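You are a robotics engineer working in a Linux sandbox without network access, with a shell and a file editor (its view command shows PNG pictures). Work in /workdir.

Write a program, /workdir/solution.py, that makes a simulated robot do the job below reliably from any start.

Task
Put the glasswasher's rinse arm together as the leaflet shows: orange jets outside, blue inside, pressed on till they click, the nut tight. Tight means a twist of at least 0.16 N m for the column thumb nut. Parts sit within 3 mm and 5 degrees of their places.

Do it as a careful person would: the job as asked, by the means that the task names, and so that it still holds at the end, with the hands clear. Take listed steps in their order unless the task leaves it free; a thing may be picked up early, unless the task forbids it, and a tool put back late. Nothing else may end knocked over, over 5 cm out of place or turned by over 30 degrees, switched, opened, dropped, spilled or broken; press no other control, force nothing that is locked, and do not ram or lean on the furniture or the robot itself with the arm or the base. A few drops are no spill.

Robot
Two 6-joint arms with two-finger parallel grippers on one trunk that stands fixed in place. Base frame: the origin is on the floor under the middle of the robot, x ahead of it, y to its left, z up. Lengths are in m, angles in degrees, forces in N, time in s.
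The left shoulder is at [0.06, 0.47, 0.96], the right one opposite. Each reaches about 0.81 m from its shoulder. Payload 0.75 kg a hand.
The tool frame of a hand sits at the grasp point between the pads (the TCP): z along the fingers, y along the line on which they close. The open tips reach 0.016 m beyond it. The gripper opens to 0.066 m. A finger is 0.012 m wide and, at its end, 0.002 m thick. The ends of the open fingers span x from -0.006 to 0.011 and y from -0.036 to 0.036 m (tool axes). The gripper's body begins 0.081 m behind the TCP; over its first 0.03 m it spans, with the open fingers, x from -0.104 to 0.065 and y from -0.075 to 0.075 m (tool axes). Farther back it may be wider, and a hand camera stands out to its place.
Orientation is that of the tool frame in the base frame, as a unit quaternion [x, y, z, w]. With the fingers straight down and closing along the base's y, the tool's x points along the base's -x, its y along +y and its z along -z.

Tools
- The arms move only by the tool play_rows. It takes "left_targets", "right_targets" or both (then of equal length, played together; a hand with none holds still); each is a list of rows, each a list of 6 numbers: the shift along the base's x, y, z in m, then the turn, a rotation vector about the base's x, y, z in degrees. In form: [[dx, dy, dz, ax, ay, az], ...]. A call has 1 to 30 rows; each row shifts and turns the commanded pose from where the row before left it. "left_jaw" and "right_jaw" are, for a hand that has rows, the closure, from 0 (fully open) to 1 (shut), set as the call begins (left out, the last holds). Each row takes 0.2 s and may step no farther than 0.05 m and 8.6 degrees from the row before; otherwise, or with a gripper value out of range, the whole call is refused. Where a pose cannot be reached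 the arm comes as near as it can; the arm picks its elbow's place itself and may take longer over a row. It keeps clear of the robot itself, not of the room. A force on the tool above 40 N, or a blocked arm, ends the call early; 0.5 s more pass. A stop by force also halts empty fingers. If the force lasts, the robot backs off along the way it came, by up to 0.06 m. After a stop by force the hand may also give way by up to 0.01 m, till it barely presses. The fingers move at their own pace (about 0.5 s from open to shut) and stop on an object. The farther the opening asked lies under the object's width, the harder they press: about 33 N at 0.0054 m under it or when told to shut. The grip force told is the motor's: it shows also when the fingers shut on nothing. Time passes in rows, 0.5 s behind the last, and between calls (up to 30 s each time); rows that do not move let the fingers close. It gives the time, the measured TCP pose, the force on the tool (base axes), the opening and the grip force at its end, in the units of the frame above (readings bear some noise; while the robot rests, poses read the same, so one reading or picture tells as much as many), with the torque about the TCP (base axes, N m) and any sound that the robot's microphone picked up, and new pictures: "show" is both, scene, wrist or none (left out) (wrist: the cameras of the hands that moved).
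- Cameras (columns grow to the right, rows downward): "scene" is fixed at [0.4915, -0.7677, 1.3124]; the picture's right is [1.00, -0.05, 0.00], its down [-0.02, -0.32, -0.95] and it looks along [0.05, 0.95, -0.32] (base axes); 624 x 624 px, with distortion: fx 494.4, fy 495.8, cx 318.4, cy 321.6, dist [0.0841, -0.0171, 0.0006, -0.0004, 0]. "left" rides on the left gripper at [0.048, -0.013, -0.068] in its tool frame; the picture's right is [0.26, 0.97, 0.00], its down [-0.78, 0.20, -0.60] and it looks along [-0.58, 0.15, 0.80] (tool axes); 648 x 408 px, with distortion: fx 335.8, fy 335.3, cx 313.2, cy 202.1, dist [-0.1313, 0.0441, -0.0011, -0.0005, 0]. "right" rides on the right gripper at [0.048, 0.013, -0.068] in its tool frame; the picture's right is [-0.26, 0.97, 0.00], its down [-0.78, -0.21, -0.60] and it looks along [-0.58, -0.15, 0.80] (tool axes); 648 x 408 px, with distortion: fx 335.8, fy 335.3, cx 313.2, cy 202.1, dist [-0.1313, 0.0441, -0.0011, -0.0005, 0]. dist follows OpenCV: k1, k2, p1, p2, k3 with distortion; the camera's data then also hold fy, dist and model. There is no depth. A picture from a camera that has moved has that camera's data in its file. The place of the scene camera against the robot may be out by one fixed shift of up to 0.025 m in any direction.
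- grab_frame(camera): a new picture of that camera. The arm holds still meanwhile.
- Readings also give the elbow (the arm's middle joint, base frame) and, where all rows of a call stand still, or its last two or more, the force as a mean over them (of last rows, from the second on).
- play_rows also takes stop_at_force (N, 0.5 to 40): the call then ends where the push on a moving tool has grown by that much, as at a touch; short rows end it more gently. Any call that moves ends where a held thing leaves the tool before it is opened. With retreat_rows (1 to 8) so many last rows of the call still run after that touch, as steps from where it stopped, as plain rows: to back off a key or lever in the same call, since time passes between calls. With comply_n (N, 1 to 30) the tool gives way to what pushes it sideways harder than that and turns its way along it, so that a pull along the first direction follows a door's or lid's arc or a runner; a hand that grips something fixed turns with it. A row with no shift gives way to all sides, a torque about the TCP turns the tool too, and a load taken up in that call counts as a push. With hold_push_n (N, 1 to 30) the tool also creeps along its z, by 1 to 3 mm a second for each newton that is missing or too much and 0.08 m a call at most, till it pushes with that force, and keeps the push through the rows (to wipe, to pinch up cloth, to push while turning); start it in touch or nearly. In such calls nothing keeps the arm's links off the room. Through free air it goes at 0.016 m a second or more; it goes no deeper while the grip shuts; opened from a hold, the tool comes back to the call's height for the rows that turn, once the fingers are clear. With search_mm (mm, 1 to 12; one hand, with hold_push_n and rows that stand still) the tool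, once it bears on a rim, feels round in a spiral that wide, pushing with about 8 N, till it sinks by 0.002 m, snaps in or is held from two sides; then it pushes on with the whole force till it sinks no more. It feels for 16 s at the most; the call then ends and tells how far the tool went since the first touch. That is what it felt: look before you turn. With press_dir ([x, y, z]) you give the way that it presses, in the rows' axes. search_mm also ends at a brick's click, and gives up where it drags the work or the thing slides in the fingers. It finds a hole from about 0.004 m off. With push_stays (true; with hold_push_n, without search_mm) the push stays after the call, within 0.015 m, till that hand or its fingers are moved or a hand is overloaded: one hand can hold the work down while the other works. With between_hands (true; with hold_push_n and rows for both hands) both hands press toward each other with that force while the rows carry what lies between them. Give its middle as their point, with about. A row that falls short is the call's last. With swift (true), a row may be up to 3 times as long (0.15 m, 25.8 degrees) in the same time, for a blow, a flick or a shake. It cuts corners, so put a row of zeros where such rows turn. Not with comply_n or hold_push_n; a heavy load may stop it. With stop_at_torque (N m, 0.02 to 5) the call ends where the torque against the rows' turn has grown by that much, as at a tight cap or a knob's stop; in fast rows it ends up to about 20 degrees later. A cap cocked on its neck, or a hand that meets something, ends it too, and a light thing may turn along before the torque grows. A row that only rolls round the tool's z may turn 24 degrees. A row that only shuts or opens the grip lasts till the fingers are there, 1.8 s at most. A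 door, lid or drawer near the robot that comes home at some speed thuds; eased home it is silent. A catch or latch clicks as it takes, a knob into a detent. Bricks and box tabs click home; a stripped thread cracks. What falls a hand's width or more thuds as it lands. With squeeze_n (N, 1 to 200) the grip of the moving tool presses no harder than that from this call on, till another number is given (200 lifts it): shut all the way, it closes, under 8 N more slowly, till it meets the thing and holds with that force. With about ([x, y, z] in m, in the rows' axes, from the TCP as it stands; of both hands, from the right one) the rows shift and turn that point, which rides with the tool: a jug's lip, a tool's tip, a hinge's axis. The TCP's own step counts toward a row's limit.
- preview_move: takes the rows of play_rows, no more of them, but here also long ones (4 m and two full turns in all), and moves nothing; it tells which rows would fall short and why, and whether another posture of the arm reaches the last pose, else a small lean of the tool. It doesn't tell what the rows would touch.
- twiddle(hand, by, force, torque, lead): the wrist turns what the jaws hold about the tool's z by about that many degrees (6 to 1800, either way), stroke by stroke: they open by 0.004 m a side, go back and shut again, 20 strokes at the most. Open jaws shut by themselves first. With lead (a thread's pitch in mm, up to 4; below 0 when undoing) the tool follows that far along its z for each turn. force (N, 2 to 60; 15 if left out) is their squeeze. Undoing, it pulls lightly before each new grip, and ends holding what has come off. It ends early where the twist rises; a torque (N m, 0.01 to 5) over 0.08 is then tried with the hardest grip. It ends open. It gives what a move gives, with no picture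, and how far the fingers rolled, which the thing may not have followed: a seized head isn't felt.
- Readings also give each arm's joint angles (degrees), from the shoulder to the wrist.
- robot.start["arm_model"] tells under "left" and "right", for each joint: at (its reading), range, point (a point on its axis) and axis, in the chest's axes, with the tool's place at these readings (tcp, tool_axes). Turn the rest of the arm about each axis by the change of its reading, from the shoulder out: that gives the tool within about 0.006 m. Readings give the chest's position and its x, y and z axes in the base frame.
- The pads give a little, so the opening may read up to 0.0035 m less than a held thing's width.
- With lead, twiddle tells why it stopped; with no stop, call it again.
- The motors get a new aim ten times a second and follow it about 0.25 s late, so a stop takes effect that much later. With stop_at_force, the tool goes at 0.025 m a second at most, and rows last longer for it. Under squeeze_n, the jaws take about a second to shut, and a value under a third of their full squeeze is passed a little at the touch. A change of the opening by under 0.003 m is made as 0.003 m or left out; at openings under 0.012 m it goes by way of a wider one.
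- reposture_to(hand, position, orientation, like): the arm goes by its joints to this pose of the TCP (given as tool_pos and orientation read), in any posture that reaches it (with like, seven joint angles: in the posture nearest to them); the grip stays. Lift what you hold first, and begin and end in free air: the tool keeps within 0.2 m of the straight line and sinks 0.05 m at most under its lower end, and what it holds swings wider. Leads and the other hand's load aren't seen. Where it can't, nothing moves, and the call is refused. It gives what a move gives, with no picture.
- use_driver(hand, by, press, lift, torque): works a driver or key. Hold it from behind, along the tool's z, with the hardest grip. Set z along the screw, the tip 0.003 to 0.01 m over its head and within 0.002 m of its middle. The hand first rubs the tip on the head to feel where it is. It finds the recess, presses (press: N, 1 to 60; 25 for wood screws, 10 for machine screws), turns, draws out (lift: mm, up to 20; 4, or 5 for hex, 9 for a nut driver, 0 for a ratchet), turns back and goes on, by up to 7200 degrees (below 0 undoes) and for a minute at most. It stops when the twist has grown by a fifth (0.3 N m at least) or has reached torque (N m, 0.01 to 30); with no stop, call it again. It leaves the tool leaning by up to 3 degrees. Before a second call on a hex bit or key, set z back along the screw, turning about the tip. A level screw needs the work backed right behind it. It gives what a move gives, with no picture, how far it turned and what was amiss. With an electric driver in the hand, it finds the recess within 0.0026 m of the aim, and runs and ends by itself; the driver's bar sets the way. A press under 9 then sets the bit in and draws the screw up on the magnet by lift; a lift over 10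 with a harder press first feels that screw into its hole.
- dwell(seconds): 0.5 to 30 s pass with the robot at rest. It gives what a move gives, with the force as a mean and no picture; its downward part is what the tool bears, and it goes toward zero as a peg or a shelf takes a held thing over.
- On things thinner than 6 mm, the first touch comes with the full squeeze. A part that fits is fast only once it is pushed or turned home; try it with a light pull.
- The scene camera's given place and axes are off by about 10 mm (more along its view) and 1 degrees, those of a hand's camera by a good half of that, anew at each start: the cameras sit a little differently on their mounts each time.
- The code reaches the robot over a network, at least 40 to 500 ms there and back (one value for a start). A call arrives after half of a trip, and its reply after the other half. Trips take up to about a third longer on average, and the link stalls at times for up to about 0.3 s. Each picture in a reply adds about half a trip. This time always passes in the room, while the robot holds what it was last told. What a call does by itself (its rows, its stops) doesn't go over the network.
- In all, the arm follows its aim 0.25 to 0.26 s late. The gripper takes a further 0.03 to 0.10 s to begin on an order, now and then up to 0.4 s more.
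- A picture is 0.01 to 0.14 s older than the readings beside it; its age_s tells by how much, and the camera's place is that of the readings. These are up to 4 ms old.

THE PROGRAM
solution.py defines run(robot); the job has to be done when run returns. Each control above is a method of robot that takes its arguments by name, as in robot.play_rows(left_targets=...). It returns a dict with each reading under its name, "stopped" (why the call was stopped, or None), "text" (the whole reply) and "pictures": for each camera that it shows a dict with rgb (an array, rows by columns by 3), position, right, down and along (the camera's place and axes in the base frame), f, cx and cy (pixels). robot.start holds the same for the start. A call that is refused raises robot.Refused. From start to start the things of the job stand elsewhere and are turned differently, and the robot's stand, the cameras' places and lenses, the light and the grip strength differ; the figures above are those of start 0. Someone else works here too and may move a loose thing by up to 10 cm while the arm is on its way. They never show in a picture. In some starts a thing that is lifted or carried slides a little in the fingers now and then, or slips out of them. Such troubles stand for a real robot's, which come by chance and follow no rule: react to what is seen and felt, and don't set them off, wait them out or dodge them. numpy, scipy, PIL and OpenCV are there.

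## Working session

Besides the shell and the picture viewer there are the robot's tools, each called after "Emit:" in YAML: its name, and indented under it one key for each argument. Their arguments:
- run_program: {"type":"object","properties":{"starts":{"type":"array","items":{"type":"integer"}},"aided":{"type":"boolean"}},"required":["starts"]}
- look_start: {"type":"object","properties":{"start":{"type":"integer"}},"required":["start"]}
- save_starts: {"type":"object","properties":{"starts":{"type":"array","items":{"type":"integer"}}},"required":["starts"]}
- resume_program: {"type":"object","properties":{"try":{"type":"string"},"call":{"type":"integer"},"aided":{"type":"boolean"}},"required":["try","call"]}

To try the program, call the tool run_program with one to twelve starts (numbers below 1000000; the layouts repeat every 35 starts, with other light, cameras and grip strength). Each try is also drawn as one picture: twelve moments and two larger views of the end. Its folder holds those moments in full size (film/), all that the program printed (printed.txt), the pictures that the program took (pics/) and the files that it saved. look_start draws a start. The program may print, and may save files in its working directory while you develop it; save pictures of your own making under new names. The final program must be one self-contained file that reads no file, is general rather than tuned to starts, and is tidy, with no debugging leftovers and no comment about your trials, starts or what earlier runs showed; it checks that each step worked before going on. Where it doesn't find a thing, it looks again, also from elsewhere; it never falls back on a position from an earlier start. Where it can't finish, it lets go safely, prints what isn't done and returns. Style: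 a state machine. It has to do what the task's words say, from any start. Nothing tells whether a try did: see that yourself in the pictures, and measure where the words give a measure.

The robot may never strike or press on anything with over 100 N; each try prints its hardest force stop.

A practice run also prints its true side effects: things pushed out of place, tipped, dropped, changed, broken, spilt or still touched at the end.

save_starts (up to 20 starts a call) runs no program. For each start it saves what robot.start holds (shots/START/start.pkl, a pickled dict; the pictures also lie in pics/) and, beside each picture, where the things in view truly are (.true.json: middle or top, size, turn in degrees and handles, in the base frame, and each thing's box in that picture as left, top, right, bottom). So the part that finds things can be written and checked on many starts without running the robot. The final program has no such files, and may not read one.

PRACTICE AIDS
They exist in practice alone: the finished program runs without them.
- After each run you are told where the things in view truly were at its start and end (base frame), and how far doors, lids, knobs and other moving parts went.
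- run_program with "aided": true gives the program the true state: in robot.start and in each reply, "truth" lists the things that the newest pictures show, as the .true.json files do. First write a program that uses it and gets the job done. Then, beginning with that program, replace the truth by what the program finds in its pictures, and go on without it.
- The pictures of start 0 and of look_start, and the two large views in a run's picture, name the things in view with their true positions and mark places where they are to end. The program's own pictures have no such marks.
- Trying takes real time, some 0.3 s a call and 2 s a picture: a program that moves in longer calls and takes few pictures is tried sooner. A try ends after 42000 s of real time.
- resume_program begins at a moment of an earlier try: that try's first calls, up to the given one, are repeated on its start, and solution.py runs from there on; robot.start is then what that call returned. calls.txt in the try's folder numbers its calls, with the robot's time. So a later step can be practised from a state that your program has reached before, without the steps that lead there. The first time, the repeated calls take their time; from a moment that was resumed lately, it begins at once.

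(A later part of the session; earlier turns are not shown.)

View /workdir/dev/m.png

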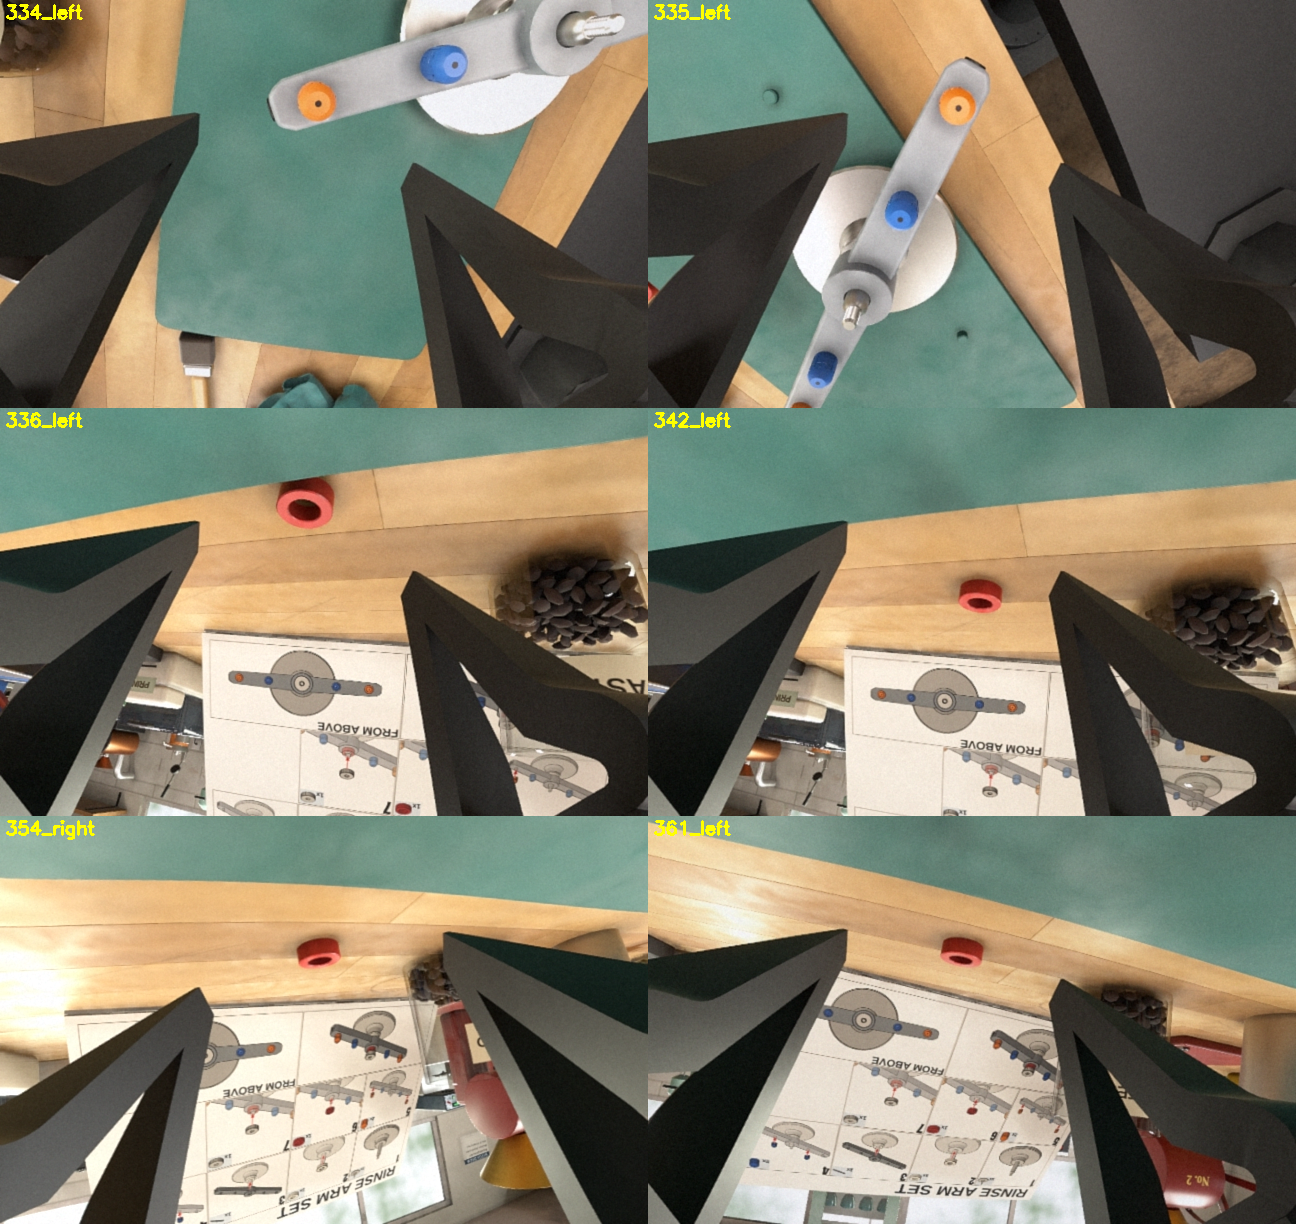

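```bash
cd /workdir && cmp solution.py final_030.py && echo same; wc -l src/*.py final_030.py; diff -r src src_030 | head -150
```

```text
same
    16 src/00_head.py
   151 src/10_geometry.py
   123 src/20_camera.py
   205 src/30_hand.py
   182 src/40_calibration.py
   237 src/50_shapes.py
   193 src/60_finding.py
   422 src/70_planning.py
   154 src/75_scene.py
   171 src/80_moving.py
   151 src/85_seeing.py
   609 src/90_job.py
  2612 final_030.py
  5226 total
diff -r src/90_job.py src_030/90_job.py
3c3
< PECKS = np.array([(0, 0, 0), (0, 0, 0), (1.3, 0, 0), (0.6, 1.3, 0), (0.6, -1.3, 0), (-1.3, 0, 0)]) * MM
---
> PECKS = np.array([(0, 0, 0), (0, 0, 0), (1.3, 0, 0), (-1.3, 0, 0), (0, 1.3, 0), (0, -1.3, 0)]) * MM
5,6c5
< # The rinse arm rocks on its column, so a spigot gives way outward under a jet: by a share of its radius.
< ARM_PLAY, SPIGOT_GIVE = 3.6 * DEG, 0.006
---
> ARM_PLAY = 3.6 * DEG
48,49c47
<         self.surveys = self.presses = self.unheard = 0
<         self.inspected = False
---
>         self.surveys = self.presses = self.unheard = self.inspections = 0
86c84
<             return self.finish if self.inspected else self.inspect
---
>             return self.inspect
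350,351c348
<             aim = place + outward * abs(x) * SPIGOT_GIVE + rot_z(heading(outward)) @ peck
<             tool = aligned(tool, hold, UP + outward * 0.4 * ARM_PLAY, aim)
---
>             tool = aligned(tool, hold, UP + outward * 0.4 * ARM_PLAY, place + outward * 0.4 * MM + peck)
529c526
<         """A last look at the whole. What that doesn't show is checked from near, and any repair calls for another."""
---
>         """A last look at the whole: whatever is missing from it is taken up again."""
530a528
>         self.inspections += 1
534a533,534
>         if not doubted or self.inspections > 2:
>             return self.finish
537d536
<         self.inspected = True
547d545
<         self.inspected = False
```

```bash
cd /workdir && cat src/75_scene.py
```

```text
# ------------------------------------------------------------------ the job's parts and their seats

STUD_TOP = COLUMN.high
# How high each part's own origin sits on the column, or a jet's on the arm.
SEAT_HEIGHTS = {RING: 42 * MM, ARM: 47.8 * MM, COLLAR: 79 * MM, NUT: 99.3 * MM, JET: 28.2 * MM}
NUT_TRAVEL, THREAD_PITCH = 7.7 * MM, 1.25 * MM
STROKE = np.radians([-160, 160])


class Part:
    def __init__(self, name, shape, colours, spigots=()):
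        self.name, self.shape, self.colours, self.spigots = name, shape, colours, spigots
        self.pose = None
        self.spigot = None
        self.placed = self.mounted = self.tight = self.done = False
        self.setbacks = self.searches = self.moves = self.plans = self.turns = self.screwed = 0


class Scene:
    """What is known of the board, the parts (in the leaflet's order) and the things round them."""

    def __init__(self, hands, board):
        self.hands, self.board = hands, board
        self.column, self.arm = Part('column', COLUMN, (PALE,)), Part('rinse arm', ARM, (PALE,))
        self.parts = [self.column, Part('white ring', RING, (PALE,)), self.arm,
                      *(Part('blue jet', JET, (BLUE,), SPIGOTS[1:3]) for _ in range(2)),
                      *(Part('orange jet', JET, (ORANGE,), SPIGOTS[::3]) for _ in range(2)),
                      Part('red collar', COLLAR, (RED,)), Part('thumb nut', NUT, (PALE,))]
        self.ground = np.full((len(XS), len(YS)), TABLE, np.float32)
        self.yaw = 0.0

    def lay_ground(self, clutter):
        self.ground = clutter
        stamp(self.ground, BOARD_SHAPE.chunks, self.board.pose)
        for peg in PEGS:
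            stamp(self.ground, PEG.chunks, self.board.pose @ frame(None, peg))

    def things(self, *without):
        return [(part.shape, part.pose) for part in self.parts if part.pose is not None and part not in without]

    def obstacles(self, *without, more=()):
        heights = self.ground.copy()
        for shape, pose in [*self.things(*without), *more]:
            stamp(heights, shape.chunks, pose)
        return Obstacles(heights)

    def stack(self):
        """The column and the parts that are mounted on it."""
        return [self.column] + [part for part in self.parts if part.mounted]

    def jets(self):
        """The mounted jets by colour, the outer ones first."""
        jets = [part for part in self.stack()[::-1] if part.shape is JET]
        return [list(alike) for _, alike in itertools.groupby(jets, key=lambda jet: jet.name)]

    def assembly(self):
        """The stack as one shape, with x along the rinse arm."""
        into = inverse(frame(rot_z(self.yaw), self.column.pose[:3, 3]))
        return Shape(*(Placed(piece, carry(into, part.pose[:3, 3]))
                       for part in self.stack() for piece in part.shape.pieces))

    def seat_of(self, shape, spigot=None, yaw=None):
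        """The pose of a part on its seat, with the rinse arm pointing as it does or along a given yaw."""
        offset = [spigot, 0, SEAT_HEIGHTS[ARM] + SEAT_HEIGHTS[JET]] if shape is JET else UP * SEAT_HEIGHTS[shape]
        return frame(rot_z(self.yaw if yaw is None else yaw), self.column.pose[:3, 3]) @ frame(None, offset)

    def mount(self, part, spigot=None):
        """Takes a part as being on its seat."""
        if part is self.arm and part.pose is not None:
            self.yaw = heading(part.pose[:3, 0])
        part.placed, part.mounted, part.spigot = True, True, spigot
        self.restack()

    def restack(self):
        """Moves the mounted parts along with the column and the rinse arm."""
        for part in self.stack()[1:]:
            run_down = min(NUT_TRAVEL, part.screwed / (2 * math.pi) * THREAD_PITCH)
            part.pose = shifted(self.seat_of(part.shape, part.spigot), -UP * run_down)

    def seats(self, part, yaw=None):
        """Where a part may go now, or would with the rinse arm mounted along a given yaw."""
        if part.shape is JET:
            taken = [other.spigot for other in self.stack() if other is not part]
            return [Seat(self.seat_of(JET, x, yaw), ARM.high - SEAT_HEIGHTS[JET] - JET.low, x)
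                    for x in part.spigots if x not in taken]
        return [Seat(self.seat_of(part.shape), STUD_TOP - SEAT_HEIGHTS[part.shape] - part.shape.low)]

    def planner(self, part, yaw=None, roughly=False):
        """The planner for a part as things are; with a yaw, as they will be by its turn if the arm points that way."""
        seats, obstacles = self.seats(part, yaw), self.obstacles(part)
        if part is self.arm:
            costs = np.zeros(12) if roughly else self.yaw_costs(TURNS[:12])
            seats = [Seat(self.seat_of(ARM, yaw=yaw), seats[0].slide, cost=cost) for yaw, cost in zip(TURNS, costs)]
        elif yaw is not None:
            earlier = [other for other in self.parts[2:self.parts.index(part)] if other.name != part.name]
            jets = sum(self.jets(), [])
            spigots = {jet.spigot for jet in jets}.union(*(other.spigots for other in earlier))
            more = [(ARM, self.seat_of(ARM, yaw=yaw))] + [(JET, self.seat_of(JET, x, yaw)) for x in spigots]
            obstacles = self.obstacles(part, *earlier, *jets, more=more)
        return Planner(self.hands, self.board, obstacles, part.shape, seats)

    def yaw_costs(self, yaws):
        """For a full round of ways that the arm may point, what each adds to the cost of the remaining parts."""
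        todo = [part for part in self.parts[3:] if part.pose is not None and not part.mounted]
        jets, bare = [part for part in todo if part.shape is JET], self.obstacles(self.arm, *sum(self.jets(), []))
        holds = GRIPS[JET].holds
        leaning = GRIPS[JET].mountable(holds) & (pitch_of(holds) < -36 * DEG)
        costs = np.zeros(len(yaws))
        for k, yaw in enumerate(yaws):
            for part in todo:
                planner = self.planner(part, yaw)
                costs[k] += min(planner.pick(part.pose, roughly=True).cost, 150)
                for seat in planner.seats if part in jets else ():
                    single = Planner(self.hands, self.board, planner.obstacles, JET, [seat])
                    costs[k] += min(single.direct[:, leaning].min(), 150) / 2
            if jets:
                pair = plan_pair(self.hands, bare, [self.seat_of(JET, x, yaw) for x in SPIGOTS[::3]])
                costs[k] += sum(choice.cost for choice in pair.values()) if pair else 60
        costs += 0.15 * (np.roll(costs, 1) + np.roll(costs, -1))
        return costs - costs.min()

    def best_turn(self, part, rooms):
        """The angle and the grasp by which to turn the mounted arm so that a part can be taken; None if none helps."""
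        angles = TURNS - math.pi
        helps = [np.isfinite(self.planner(part, self.yaw + a).pick(part.pose, True, rooms).cost) for a in angles]
        if not any(helps):
            return None
        narrow = 2 - np.roll(helps, 1) - np.roll(helps, -1)
        costs = self.yaw_costs(self.yaw + angles) + 5 * np.abs(angles) + 30 * narrow
        bare = self.obstacles(self.arm, *sum(self.jets(), []))
        for k in np.argsort(costs):
            if helps[k] and abs(angles[k]) > DEG:
                choice = plan_turn(self.hands, bare, self.arm.pose, angles[k])
                if np.isfinite(choice.cost):
                    return angles[k], choice
        return None

    def best_stand(self):
        """Where the column should stand: on its whole foot, within reach from above, and near where it is."""
        on_board = self.board.beyond(self.column.pose[:3, 3]) < 0.055
        here = self.column.pose[:3, 3] * [1, 1, 0] + UP * (BOARD if on_board else TABLE)
        shifts = np.array([(x, y, 0) for x in range(-90, 91, 5) for y in range(-90, 91, 5)]) * MM
        places, far = here + shifts, np.linalg.norm(shifts, axis=1)
        overhang = np.clip(self.board.beyond(places) + 0.06 if on_board else 0.066 - self.board.beyond(places), 0, None)
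        above = shifted(np.tile(frame(attitude(0)), (len(places), 1, 1)), places + UP * 0.135)
        elbows = np.fmax(*(hand.joints_for(above)[:, 2] for hand in self.hands))
        stretch = np.nan_to_num(np.clip(36 - elbows / DEG, 0, None), nan=100)
        others = self.obstacles(self.column)
        way = here + np.linspace(0.2, 1, 5)[:, None, None] * shifts
        in_the_way = np.sum([(others.under(way, r) > here[2] + 3 * MM).any(0) for r in (0.06, 0.066, 0.076)], 0)
        costs = 100 * far + 5 * (far > 0) + 900 * overhang + 1.5 * stretch + 5 * in_the_way
        return places[costs.argmin()]
```

```bash
cd /workdir && cat src/70_planning.py
```

```text
# ------------------------------------------------------------------ keeping clear of things

def finger_points(corners):
    """Points on both fingers while they are shut, and the way that each moves as they open."""
    return np.vstack(both_fingers(corners, 0)), np.repeat([-0.5, 0.5], len(corners))


def along_finger(fractions):
    sections = np.vstack([FINGER_TIP + t * (FINGER_KNUCKLE - FINGER_TIP) for t in fractions])
    return np.vstack([sections, (sections[::2] + sections[1::2]) / 2])


def box_points(middle, size, tilt=0):
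    """Points over the faces of a box, at most 20 mm apart; its middle and size are in mm, its tilt is about y."""
    grid = np.array(list(itertools.product(*(np.linspace(-1, 1, math.ceil(edge / 20) + 1) for edge in size))))
    return (grid[np.abs(grid).max(1) == 1] * size / 2 @ rot_y(tilt * DEG).T + middle) * MM


def body_points():
    """The hand behind its fingers: their rail, a housing on one side, the camera on the other, and the wrist."""
    points = np.vstack([box_points((0, 0, -86), (40, 152, 20)), box_points((-87, 0, -114), (48, 46, 30), 25),
                        box_points((-42, 0, -115), (40, 36, 20)), box_points((46, 0, -82), (40, 54, 20)),
                        box_points((0, 0, -170), (60, 60, 100))])
    return points, np.zeros(len(points))


HAND_POINTS = (body_points(), finger_points(along_finger((0, 0.1, 0.2))),
               finger_points(np.vstack([along_finger(np.linspace(0.33, 1, 6)), FINGER_ROOT])))
# Margins are kept beside and below the hand's body, its fingertips and the rest of its fingers. Those below zero
# let the sloping fingers graze what they pass. Spare is how much wider than a part the fingers open.
TRANSIT = np.array([(22, 15), (14, 12), (14, 12)]) * MM
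Room = collections.namedtuple('Room', 'spare margins')
ROOMY = Room(16 * MM, np.array([(16, 12), (4, -2), (6, 3)]) * MM)
TIGHT = Room(9 * MM, np.array([(8, 5), (2, -3), (3, 0)]) * MM)
SNUG = Room(6 * MM, np.array([(6, 4), (0, -3), (0, 0)]) * MM)
GRAZING = Room(5 * MM, np.array([(6, 4), (-2, -3), (0, 0)]) * MM)
WEDGING = Room(5 * MM, np.array([(6, 4), (-6, -4), (-4, 0)]) * MM)
# Pairs of the least room that a grasp must have and the room that it should have, from the usual to the last resort.
ROOMS = [(TIGHT, ROOMY), (GRAZING, SNUG), (WEDGING, GRAZING)]


def arm_chunks(side, q):
    """Convex sets of points that cover a hand and its forearm, with room to spare."""
    tool, joints, _ = chain(side, q)
    box = np.array(list(itertools.product((-1, 1), repeat=3)))
    body, tips, fingers = (carry(tool, points) for points, _ in HAND_POINTS)
    forearm = np.linspace(joints[4], joints[2], 5)
    groups = [(np.vstack([tips, fingers]), 0.02), (body, 0.02)] + [(pair, 0.06) for pair in zip(forearm, forearm[1:])]
    return [(np.array(points)[:, None] + spare * box).reshape(-1, 3) for points, spare in groups]


class Obstacles:
    """A map of how high things stand."""

    def __init__(self, heights):
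        self.heights = heights
        self.widened = {}

    def with_arm(self, side, q):
        """The same map with an arm in it."""
        heights = self.heights.copy()
        stamp(heights, arm_chunks(side, q), frame())
        return Obstacles(heights)

    def under(self, points, aside=0.0):
        """The greatest height within some distance of each point; the least, if that distance is below zero."""
        cells = round(aside / CELL)
        if cells not in self.widened:
            kernel = cv2.getStructuringElement(cv2.MORPH_ELLIPSE, (2 * abs(cells) + 1,) * 2)
            self.widened[cells] = (cv2.erode if cells < 0 else cv2.dilate)(self.heights, kernel)
        return self.widened[cells][cells_of(points)]

    def clear(self, tools, openings, margins, load=None):
        """For each tool pose, whether the hand and its load (points in tool axes) keep these margins."""
        groups = list(zip(HAND_POINTS, margins))
        if load is not None:
            groups.append(((load, np.zeros(len(load))), margins[1]))
        openings = np.broadcast_to(openings, len(tools))
        clear = np.ones(len(tools), bool)
        for (points, spread), (aside, below) in groups:
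            local = np.c_[points, np.ones(len(points)), spread].astype(np.float32)
            for batch in np.array_split(np.flatnonzero(clear), clear.sum() // 2000 + 1):
                axes = np.dstack([tools[batch, :3], tools[batch, :3, 1] * openings[batch, None]]).astype(np.float32)
                world = local @ axes.transpose(0, 2, 1)
                clear[batch] = (world[..., 2] > self.under(world, aside) + below).all(1)
        return clear


def find_route(hand, goal, obstacles, opening, load=None):
    """Corners in joint space of a free way to the goal, rising first and coming down last; None if there is none."""
    def clear(a, b, margins):
        way = np.linspace(a, b, 2 + int(np.abs(b - a).max() / (1.5 * DEG)))
        return obstacles.clear(np.array([hand.pose_at(q) for q in way]), opening, margins, load).all()

    rises = np.radians([0, 3, 6, 10, 15, 22])
    starts, ends = ([a for a in rises if clear(lifted(q, a), lifted(q, a), TRANSIT)] for q in (hand.q, goal))
    for up, down in sorted(itertools.product(starts, ends), key=lambda pair: sum(pair) + max(pair)):
        if clear(lifted(hand.q, up), lifted(goal, down), TRANSIT):
            return [lifted(hand.q, up)] * int(up > 0) + [lifted(goal, down)] + [goal] * int(down > 0)
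    return None


# ------------------------------------------------------------------ ways to hold the parts

TURNS = np.radians(np.arange(0, 360, 15))
FLIP = frame(rot_x(math.pi))


def hold_of(pitch, past, x=3.4, height=0.0, twist=0.0):
    """A part's pose in the tool frame. The fingers lean against its axis by pitch and reach past its middle (mm)."""
    axes = attitude(twist * DEG, pitch * DEG)
    return inverse(frame(axes, UP * height * MM - axes @ [x * MM, 0, FINGER_TIP[0, 2] - past * MM]))


def pitch_of(hold):
    """How far the fingers lean against the axis of the part that they hold."""
    return np.arctan2(-hold[..., 0, 2], -hold[..., 2, 2])


class Grips:
    """The ways to hold one shape: its poses in the tool frame, its width in each, and the turns that leave it alike."""

    def __init__(self, holds, widths, turns, pitches, flips=False, twist=90):
        self.holds = np.array(holds)
        self.widths = np.broadcast_to(np.array(widths) * MM, len(holds))
        self.alike = np.array([frame(rot_z(a)) @ flip for a in turns for flip in [np.eye(4), FLIP][:1 + flips]])
        self.pitches, self.flips, self.twist = np.radians(pitches), flips, twist * DEG

    def tools(self, poses, holds):
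        """The tool's pose for each pose of the part, each hold and each turn."""
        return poses[:, None, None] @ self.alike @ np.linalg.inv(holds)[:, None]

    def mountable(self, holds, spare=0.0):
        pitch, twist = pitch_of(holds), np.arcsin(np.clip(np.abs(holds[..., 1, 0]), 0, 1))
        upright = (pitch > self.pitches[0] - spare) & (pitch < self.pitches[1] + spare)
        return upright & (np.abs(holds[..., 1, 2]) < 0.3) & (twist <= self.twist + spare)


def shallow_hold(pitch, **where):
    """A hold on something flat, which keeps the fingertips above what it lies on."""
    return hold_of(pitch, np.interp(abs(pitch), [0, 30, 45, 60, 90], [3.2, 1.7, 1.7, 3, 5]), **where)


def washer_grips(width):
    return Grips([shallow_hold(p) for p in np.arange(-82.5, 91, 7.5)], width, TURNS, (-31, 38), flips=True)


ALL_PITCHES = np.arange(-172.5, 181, 7.5)
END_TO_END = [frame(rot_x(a * DEG), [3.4 * MM, 0, 11 * MM]) for a in (-90, 90)]
ASTRIDE_BAR = [hold_of(p, 7.7, height=16, twist=t) for p in np.arange(-22.5, 38, 7.5) for t in (-20, 0, 20)]
ABOVE_BAR = [shallow_hold(p, height=22.6, twist=t) for p in range(-45, 46, 15) for t in range(45, 136, 15)]
GRIPS = {
    COLUMN: Grips([hold_of(p, 8, height=52) for p in np.arange(-30, 38, 7.5)], 14.6, TURNS, (-31, 38)),
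    RING: washer_grips(34),
    COLLAR: washer_grips(25.8),
    ARM: Grips(ASTRIDE_BAR + ABOVE_BAR, 42, (0, math.pi), (-23, 38), twist=25),
    JET: Grips([hold_of(p, 5.2) for p in ALL_PITCHES] + END_TO_END,
               [16] * len(ALL_PITCHES) + [20] * len(END_TO_END), TURNS, (-53, 23)),
    NUT: Grips([hold_of(p, 5) if p else hold_of(0, 5.7, x=0.4) for p in ALL_PITCHES], 29.6, TURNS, (-1, 1))}


# ------------------------------------------------------------------ choosing a hand and a grasp

JOINT_SPARE, COMFORT = np.radians([[3, 3, 9, 3, 1.5, 3], [10, 10, 22, 20, 7, 12]])
RESTAGE = 25.0
Choice = collections.namedtuple('Choice', 'cost hand tool opening hold width seat')


def posture_costs(q):
    """Grows as joints come near the ends of their ranges; infinite where no room is left for corrections."""
    room = np.minimum(q - JOINT_MIN, JOINT_MAX - q)
    return np.where((room > JOINT_SPARE).all(-1), 10 * (np.clip(1 - room / COMFORT, 0, 1) ** 2).sum(-1), np.inf)


def travel_costs(hand, q):
    """Grows with the way to go, and near the postures in which something has just gone wrong."""
    costs = np.abs(q - hand.q).max(-1) / (80 * DEG)
    costs += sum(7 * np.exp(-(np.abs(q - other).max(-1) / (25 * DEG)) ** 2) for other in hand.shunned)
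    return np.nan_to_num(costs, nan=np.inf, posinf=np.inf)


def hover_over(tools):
    """Where a hand waits above a grasp, with the place in view between its fingers."""
    return shifted(tools, 25 * MM * UP - 28 * MM * tools[..., :3, 2])


def grasp_costs(hand, obstacles, tools, widths, others, slack=0.0, rooms=ROOMS[0]):
    """What each tool pose costs a hand, and how far it may open there.

    The function others gives further poses that it must be able to take on its way there.
    """
    shape, (least, ample) = tools.shape[:-2], rooms
    tools, widths = tools.reshape(-1, 4, 4), np.broadcast_to(widths, shape).ravel()
    costs, openings = np.full(len(tools), np.inf), widths + least.spare
    live = np.flatnonzero((np.abs(tools[:, 2, 1]) < 0.5) & (tools[:, 2, 2] < -0.49))
    costs[live] = posture_costs(hand.joints_for(tools[live]))
    live = live[np.isfinite(costs[live])]
    for further in others(tools[live]):
        costs[live] = np.maximum(costs[live], posture_costs(hand.joints_for(further)))
    live = live[np.isfinite(costs[live])]
    live = live[obstacles.clear(tools[live], openings[live], least.margins + slack)]
    live = live[np.all([obstacles.clear(way, openings[live], least.margins) for way in others(tools[live])], 0)]
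    roomy = obstacles.clear(tools[live], widths[live] + ample.spare, ample.margins + slack)
    openings[live[roomy]] = widths[live[roomy]] + ample.spare
    total = np.full(len(tools), np.inf)
    total[live] = costs[live] + 6 * ~roomy + 6 * (1 + tools[live, 2, 2]) + 25 * np.abs(tools[live, 2, 1])
    return total.reshape(shape), openings.reshape(shape)


class Seat:
    """Where a part belongs: its pose there, how far it slides down to it, and what it slides onto."""
    GAP = 20 * MM
    SLACK = np.array([(0, 7), (0, -3), (0, -3)]) * MM

    def __init__(self, pose, slide, spigot=None, cost=0.0):
        self.pose, self.slide, self.spigot, self.cost = pose, slide, spigot, cost

    def lookout(self, hand, tools, shape):
        """The tool's pose above the seat and to one side, so that the part doesn't hide what it goes onto."""
        pitch = np.arcsin(-tools[..., 2, 0, None]) / DEG
        ahead, aside = np.interp(pitch, [-52, -30, 0, 15, 38], [35, 22, 24, 14, -3]), 0
        if shape is ARM:
            ahead, aside = -10 - 1.37 * pitch, -55 * np.sign(hand.mount[1, 3])
        offset = aside * tools[..., :3, 1] - ahead * unit(tools[..., :3, 0] * [1, 1, 0])
        return shifted(tools, UP * (self.slide + self.GAP) + offset * MM)


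def stage_poses(shape, board, obstacles):
    """Poses in which a part could be laid down on free spots of the board or just in front of it, and their costs."""
    xs, ys = np.linspace(-0.26, 0.26, 14), np.r_[-BOARD_SIZE[1] / 2 - 0.031, np.linspace(-0.102, 0.08, 5)]
    spots = carry(board.pose, [(x, y, 0) for x in xs for y in ys])
    off_board = board.beyond(spots) > 0
    spots[:, 2] = np.where(off_board, TABLE, BOARD)
    free = obstacles.under(spots, min(shape.radius, 0.02) + 0.012) < spots[:, 2] + 2 * MM
    ways = [(frame(), 0)]
    if shape in (JET, NUT):
        ways += [(frame(lying(math.pi / 2, a)), 20 * (shape is NUT)) for a in TURNS[::1 if shape is JET else 3]]
    if shape in (RING, COLLAR):
        ways += [(frame(lying(40 * DEG, a)), 12) for a in TURNS[::3]]
    if shape is ARM:
        ways = [(frame(rot_z(a)), 10) for a in TURNS[:12]]
    poses = np.array([shifted(way, spots[free][k] - UP * carry(way, shape.skin)[:, 2].min())
                      for way, _ in ways for k in range(free.sum())]).reshape(-1, 4, 4)
    costs = np.concatenate([cost + 4.0 * off_board[free] for _, cost in ways])
    skin = shape.skin[::len(shape.skin) // 60 + 1]
    world = skin @ poses[:, :3, :3].transpose(0, 2, 1) + poses[:, None, :3, 3]
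    fits = (world[..., 2] > obstacles.under(world, 0.01) - 2 * MM).all(1)
    return poses[fits], costs[fits]


class Planner:
    """Finds the cheapest way to bring a part to one of its seats: at once, or by laying it down and taking it anew."""

    def __init__(self, hands, board, obstacles, shape, seats):
        self.hands, self.board, self.obstacles, self.shape, self.seats = hands, board, obstacles, shape, seats
        self.grips = GRIPS[shape]

    def at_rest(self, hand, poses, holds, widths, rooms=ROOMS[0]):
        tools = self.grips.tools(poses, holds)
        costs, openings = grasp_costs(hand, self.obstacles, tools, widths[:, None], lambda t: [hover_over(t)], 0, rooms)
        return tools, costs + 6 * np.abs(holds[:, 1, 2:3]), openings

    def at_seat(self, hand, seat, holds, widths):
        def way_there(tools):
            return [shifted(tools, UP * (seat.slide + 8 * MM)), seat.lookout(hand, tools, self.shape)]

        tools = self.grips.tools(seat.pose[None], holds)[0]
        costs, openings = grasp_costs(hand, self.obstacles, tools, widths[:, None], way_there, seat.SLACK)
        costs += seat.cost + 4 * np.clip(pitch_of(holds) / (45 * DEG) + 0.3, 0, None)[:, None] ** 2
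        if self.shape is NUT:
            costs += np.nan_to_num(np.abs(hand.joints_for(tools)[..., 5] - STROKE[0]) / (10 * DEG))
        return tools, costs, openings

    def direct(self):
        """Per hand and hold, what it costs to go straight to the best seat."""
        grips = self.grips
        can = grips.mountable(grips.holds)
        costs = np.full((len(self.hands), len(can)), np.inf)
        for row, hand in zip(costs, self.hands):
            for seat in self.seats:
                row[can] = np.minimum(row[can], self.at_seat(hand, seat, grips.holds[can], grips.widths[can])[1].min(1))
        return costs

    def staged(self):
        """The stage poses, what the rest of the way costs from each, and the same per hand and hold."""
        poses, extra = stage_poses(self.shape, self.board, self.obstacles)
        extra += 12 * np.linalg.norm(poses[:, :2, 3] - self.seats[0].pose[:2, 3], axis=1)
        grasps = np.full((len(self.hands), len(poses), len(self.grips.holds)), np.inf)
        for (h, hand), first in itertools.product(enumerate(self.hands), range(0, len(poses), 50)):
            batch = slice(first, first + 50)
            grasps[h, batch] = self.at_rest(hand, poses[batch], self.grips.holds, self.grips.widths)[1].min(2)
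        onward = self.direct
        for _ in range(3):
            resting = RESTAGE + extra + (grasps + onward[:, None]).min((0, 2))
            onward = np.minimum(self.direct, (grasps + resting[:, None]).min(1, initial=np.inf))
        return poses, resting, onward

    def best_pick(self, pose, onward, rooms):
        choices, holds, widths = [], self.grips.holds, self.grips.widths
        for hand, rest in zip(self.hands, onward):
            tools, costs, openings = (a[0] for a in self.at_rest(hand, pose[None], holds, widths, rooms))
            costs = costs + rest[:, None] + travel_costs(hand, hand.joints_for(tools))
            best = np.unravel_index(costs.argmin(), costs.shape)
            k = best[0]
            choices.append(Choice(costs[best], hand, tools[best], openings[best], holds[k], widths[k], None))
        return min(choices, key=lambda choice: choice.cost)

    def pick(self, pose, roughly=False, rooms=ROOMS[0]):
        """The best grasp of the part where it lies. Roughly: taking it that laying it down would always help."""
        hoped = self.best_pick(pose, np.minimum(self.direct, self.direct.min() + RESTAGE + 8), rooms)
        if roughly or not np.isfinite(hoped.cost) or self.best_pick(pose, self.direct, rooms).cost <= hoped.cost:
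            return hoped
        return self.best_pick(pose, self.staged[2], rooms)

    def place(self, hand, hold, width, may_mount):
        """The best place to bring the part that a hand holds."""
        def best_of(tools, costs, openings, seat=None):
            costs = costs + travel_costs(hand, hand.joints_for(tools))
            best = np.unravel_index(costs.argmin(), costs.shape)
            return Choice(costs[best], hand, tools[best], openings[best], hold, width, seat)

        holds, widths = hold[None], np.array([width])
        choices = [best_of(*self.at_seat(hand, seat, holds, widths), seat) for seat in self.seats if may_mount]
        if not any(choice.cost < self.direct.min() + RESTAGE + 10 for choice in choices):
            poses, resting, _ = self.staged
            if len(poses):
                tools, costs, openings = self.at_rest(hand, poses, holds, widths)
                choices.append(best_of(tools, costs + np.minimum(resting, 1000)[:, None, None], openings))
        return min(choices, key=lambda choice: choice.cost, default=None)


def cheapest(hand, obstacles, shape, pose, holds, others, extra=lambda tools: 0):
    """The best grasp, out of some holds, of a part that stays on its stand."""
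    grips = GRIPS[shape]
    tools, width = grips.tools(pose[None], holds)[0], grips.widths[0]
    costs, openings = grasp_costs(hand, obstacles, tools, width, others, Seat.SLACK)
    costs += travel_costs(hand, hand.joints_for(tools)) + extra(tools)
    best = np.unravel_index(costs.argmin(), costs.shape)
    return Choice(costs[best], hand, tools[best], openings[best], holds[best[0]], width, None)


def plan_slide(hands, obstacles, pose, shift):
    """The grasp by which the column is best slid over the board: with one finger behind its shaft."""
    choices = [cheapest(hand, obstacles, COLUMN, pose, GRIPS[COLUMN].holds,
                        lambda tools: [hover_over(tools), shifted(tools, shift), shifted(tools, shift + 0.06 * UP)],
                        lambda tools: 8 * (1 - (tools[..., :3, 1] @ unit(shift)) ** 2)) for hand in hands]
    return min(choices, key=lambda choice: choice.cost)


def swung(tools, pivot, angle):
    """The poses, turned about the upright line through a point."""
    return frame(rot_z(angle), pivot - rot_z(angle) @ pivot) @ tools


def plan_turn(hands, obstacles, pose, angle):
    """The grasp of its hub by which the mounted rinse arm is best turned through an angle."""
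    def arc(tools):
        return [swung(tools, pose[:3, 3], share * angle) for share in np.linspace(0, 1, 7)]

    def leaps(hand, tools):
        steps = np.abs(np.diff([hand.joints_for(way) for way in arc(tools)], axis=0)).max((0, -1))
        return np.where(steps < 50 * DEG, 3 * steps, np.inf)

    holds = np.array([hold for hold in ASTRIDE_BAR if pitch_of(hold) < 25 * DEG])
    choices = [cheapest(hand, obstacles, ARM, pose, holds,
                        lambda tools: [hover_over(tools), *arc(tools), shifted(arc(tools)[-1], 0.045 * UP)],
                        functools.partial(leaps, hand)) for hand in hands]
    return min(choices, key=lambda choice: choice.cost)


def plan_ease(hands, obstacles, shape, seat):
    """The pose in which the fingertips, one on each side of the column, rest on a part that is on its seat."""
    holds = np.array([hold_of(pitch, 0, height=shape.high / MM) for pitch in (-15, 0, 15)])
    choices = [cheapest(hand, obstacles, COLUMN, seat.pose, holds,
                        lambda tools: [shifted(tools, UP * (seat.slide + seat.GAP))]) for hand in hands]
    return min(choices, key=lambda choice: choice.cost)


def plan_press(hands, obstacles, pose):
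    """The best grasp of a mounted jet."""
    holds = np.array([hold_of(pitch, 5.2) for pitch in np.arange(-60, 38, 7.5)])
    choices = [cheapest(hand, obstacles, JET, pose, holds, lambda tools: [hover_over(tools)]) for hand in hands]
    return min(choices, key=lambda choice: choice.cost)


def plan_pair(hands, obstacles, poses):
    """Grasps of two mounted jets at once, by the index of their poses, the one at the longer reach first; or None."""
    reaches = [[np.linalg.norm(pose[:3, 3] - SHOULDERS[hand.side]) for hand in hands] for pose in poses]
    hands = hands if np.trace(reaches) < np.trace(reaches[::-1]) else hands[::-1]
    choices = {}
    for k in sorted((0, 1), key=lambda k: -np.linalg.norm(poses[k][:3, 3] - SHOULDERS[hands[k].side])):
        choice = plan_press([hands[k]], obstacles, poses[k])
        if not np.isfinite(choice.cost):
            return None
        obstacles = obstacles.with_arm(choice.hand.side, choice.hand.joints_for(choice.tool))
        choices[k] = choice
    return choices


def look_pose(hands, obstacles, point, distance, earlier=(), near=None):
    """A hand and its joint readings for a steep, free view of a point, from elsewhere than some earlier eyes."""
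    axes = np.array([attitude(yaw, pitch) for yaw in TURNS for pitch in np.radians([-30, -15, 0, 15, 30, 45])])
    options = []
    for hand in hands:
        ray = unit(hand.mount[:3, 2] + UP * np.interp(distance, [0.15, 0.25], [0.9, 0.2]))
        eyes = point - distance * axes @ ray
        tools = np.array([frame(a, eye - a @ hand.mount[:3, 3]) for a, eye in zip(axes, eyes)])
        q = hand.joints_for(tools)
        sight = point + np.linspace(0.15, 1, 30)[:, None] * (eyes - point)[:, None]
        costs = posture_costs(q) + 15 * (1 + (axes @ ray)[:, 2]) + travel_costs(hand, q)
        costs += 20 * (sight[..., 2] < obstacles.under(sight, 0.012)).any(1)
        costs += np.where(obstacles.clear(tools, FULL_OPENING, TRANSIT), 0, np.inf)
        costs += sum(25 * np.exp(-(np.linalg.norm(eyes - eye, axis=1) / 0.08) ** 2) for eye in earlier)
        if near is not None:
            costs += np.nan_to_num(np.abs(q - near).max(1)) / (40 * DEG)
        options.append((costs.min(), hand, q[costs.argmin()]))
    cost, hand, q = min(options, key=lambda option: option[0])
    return (hand, q) if np.isfinite(cost) else (None, None)
```

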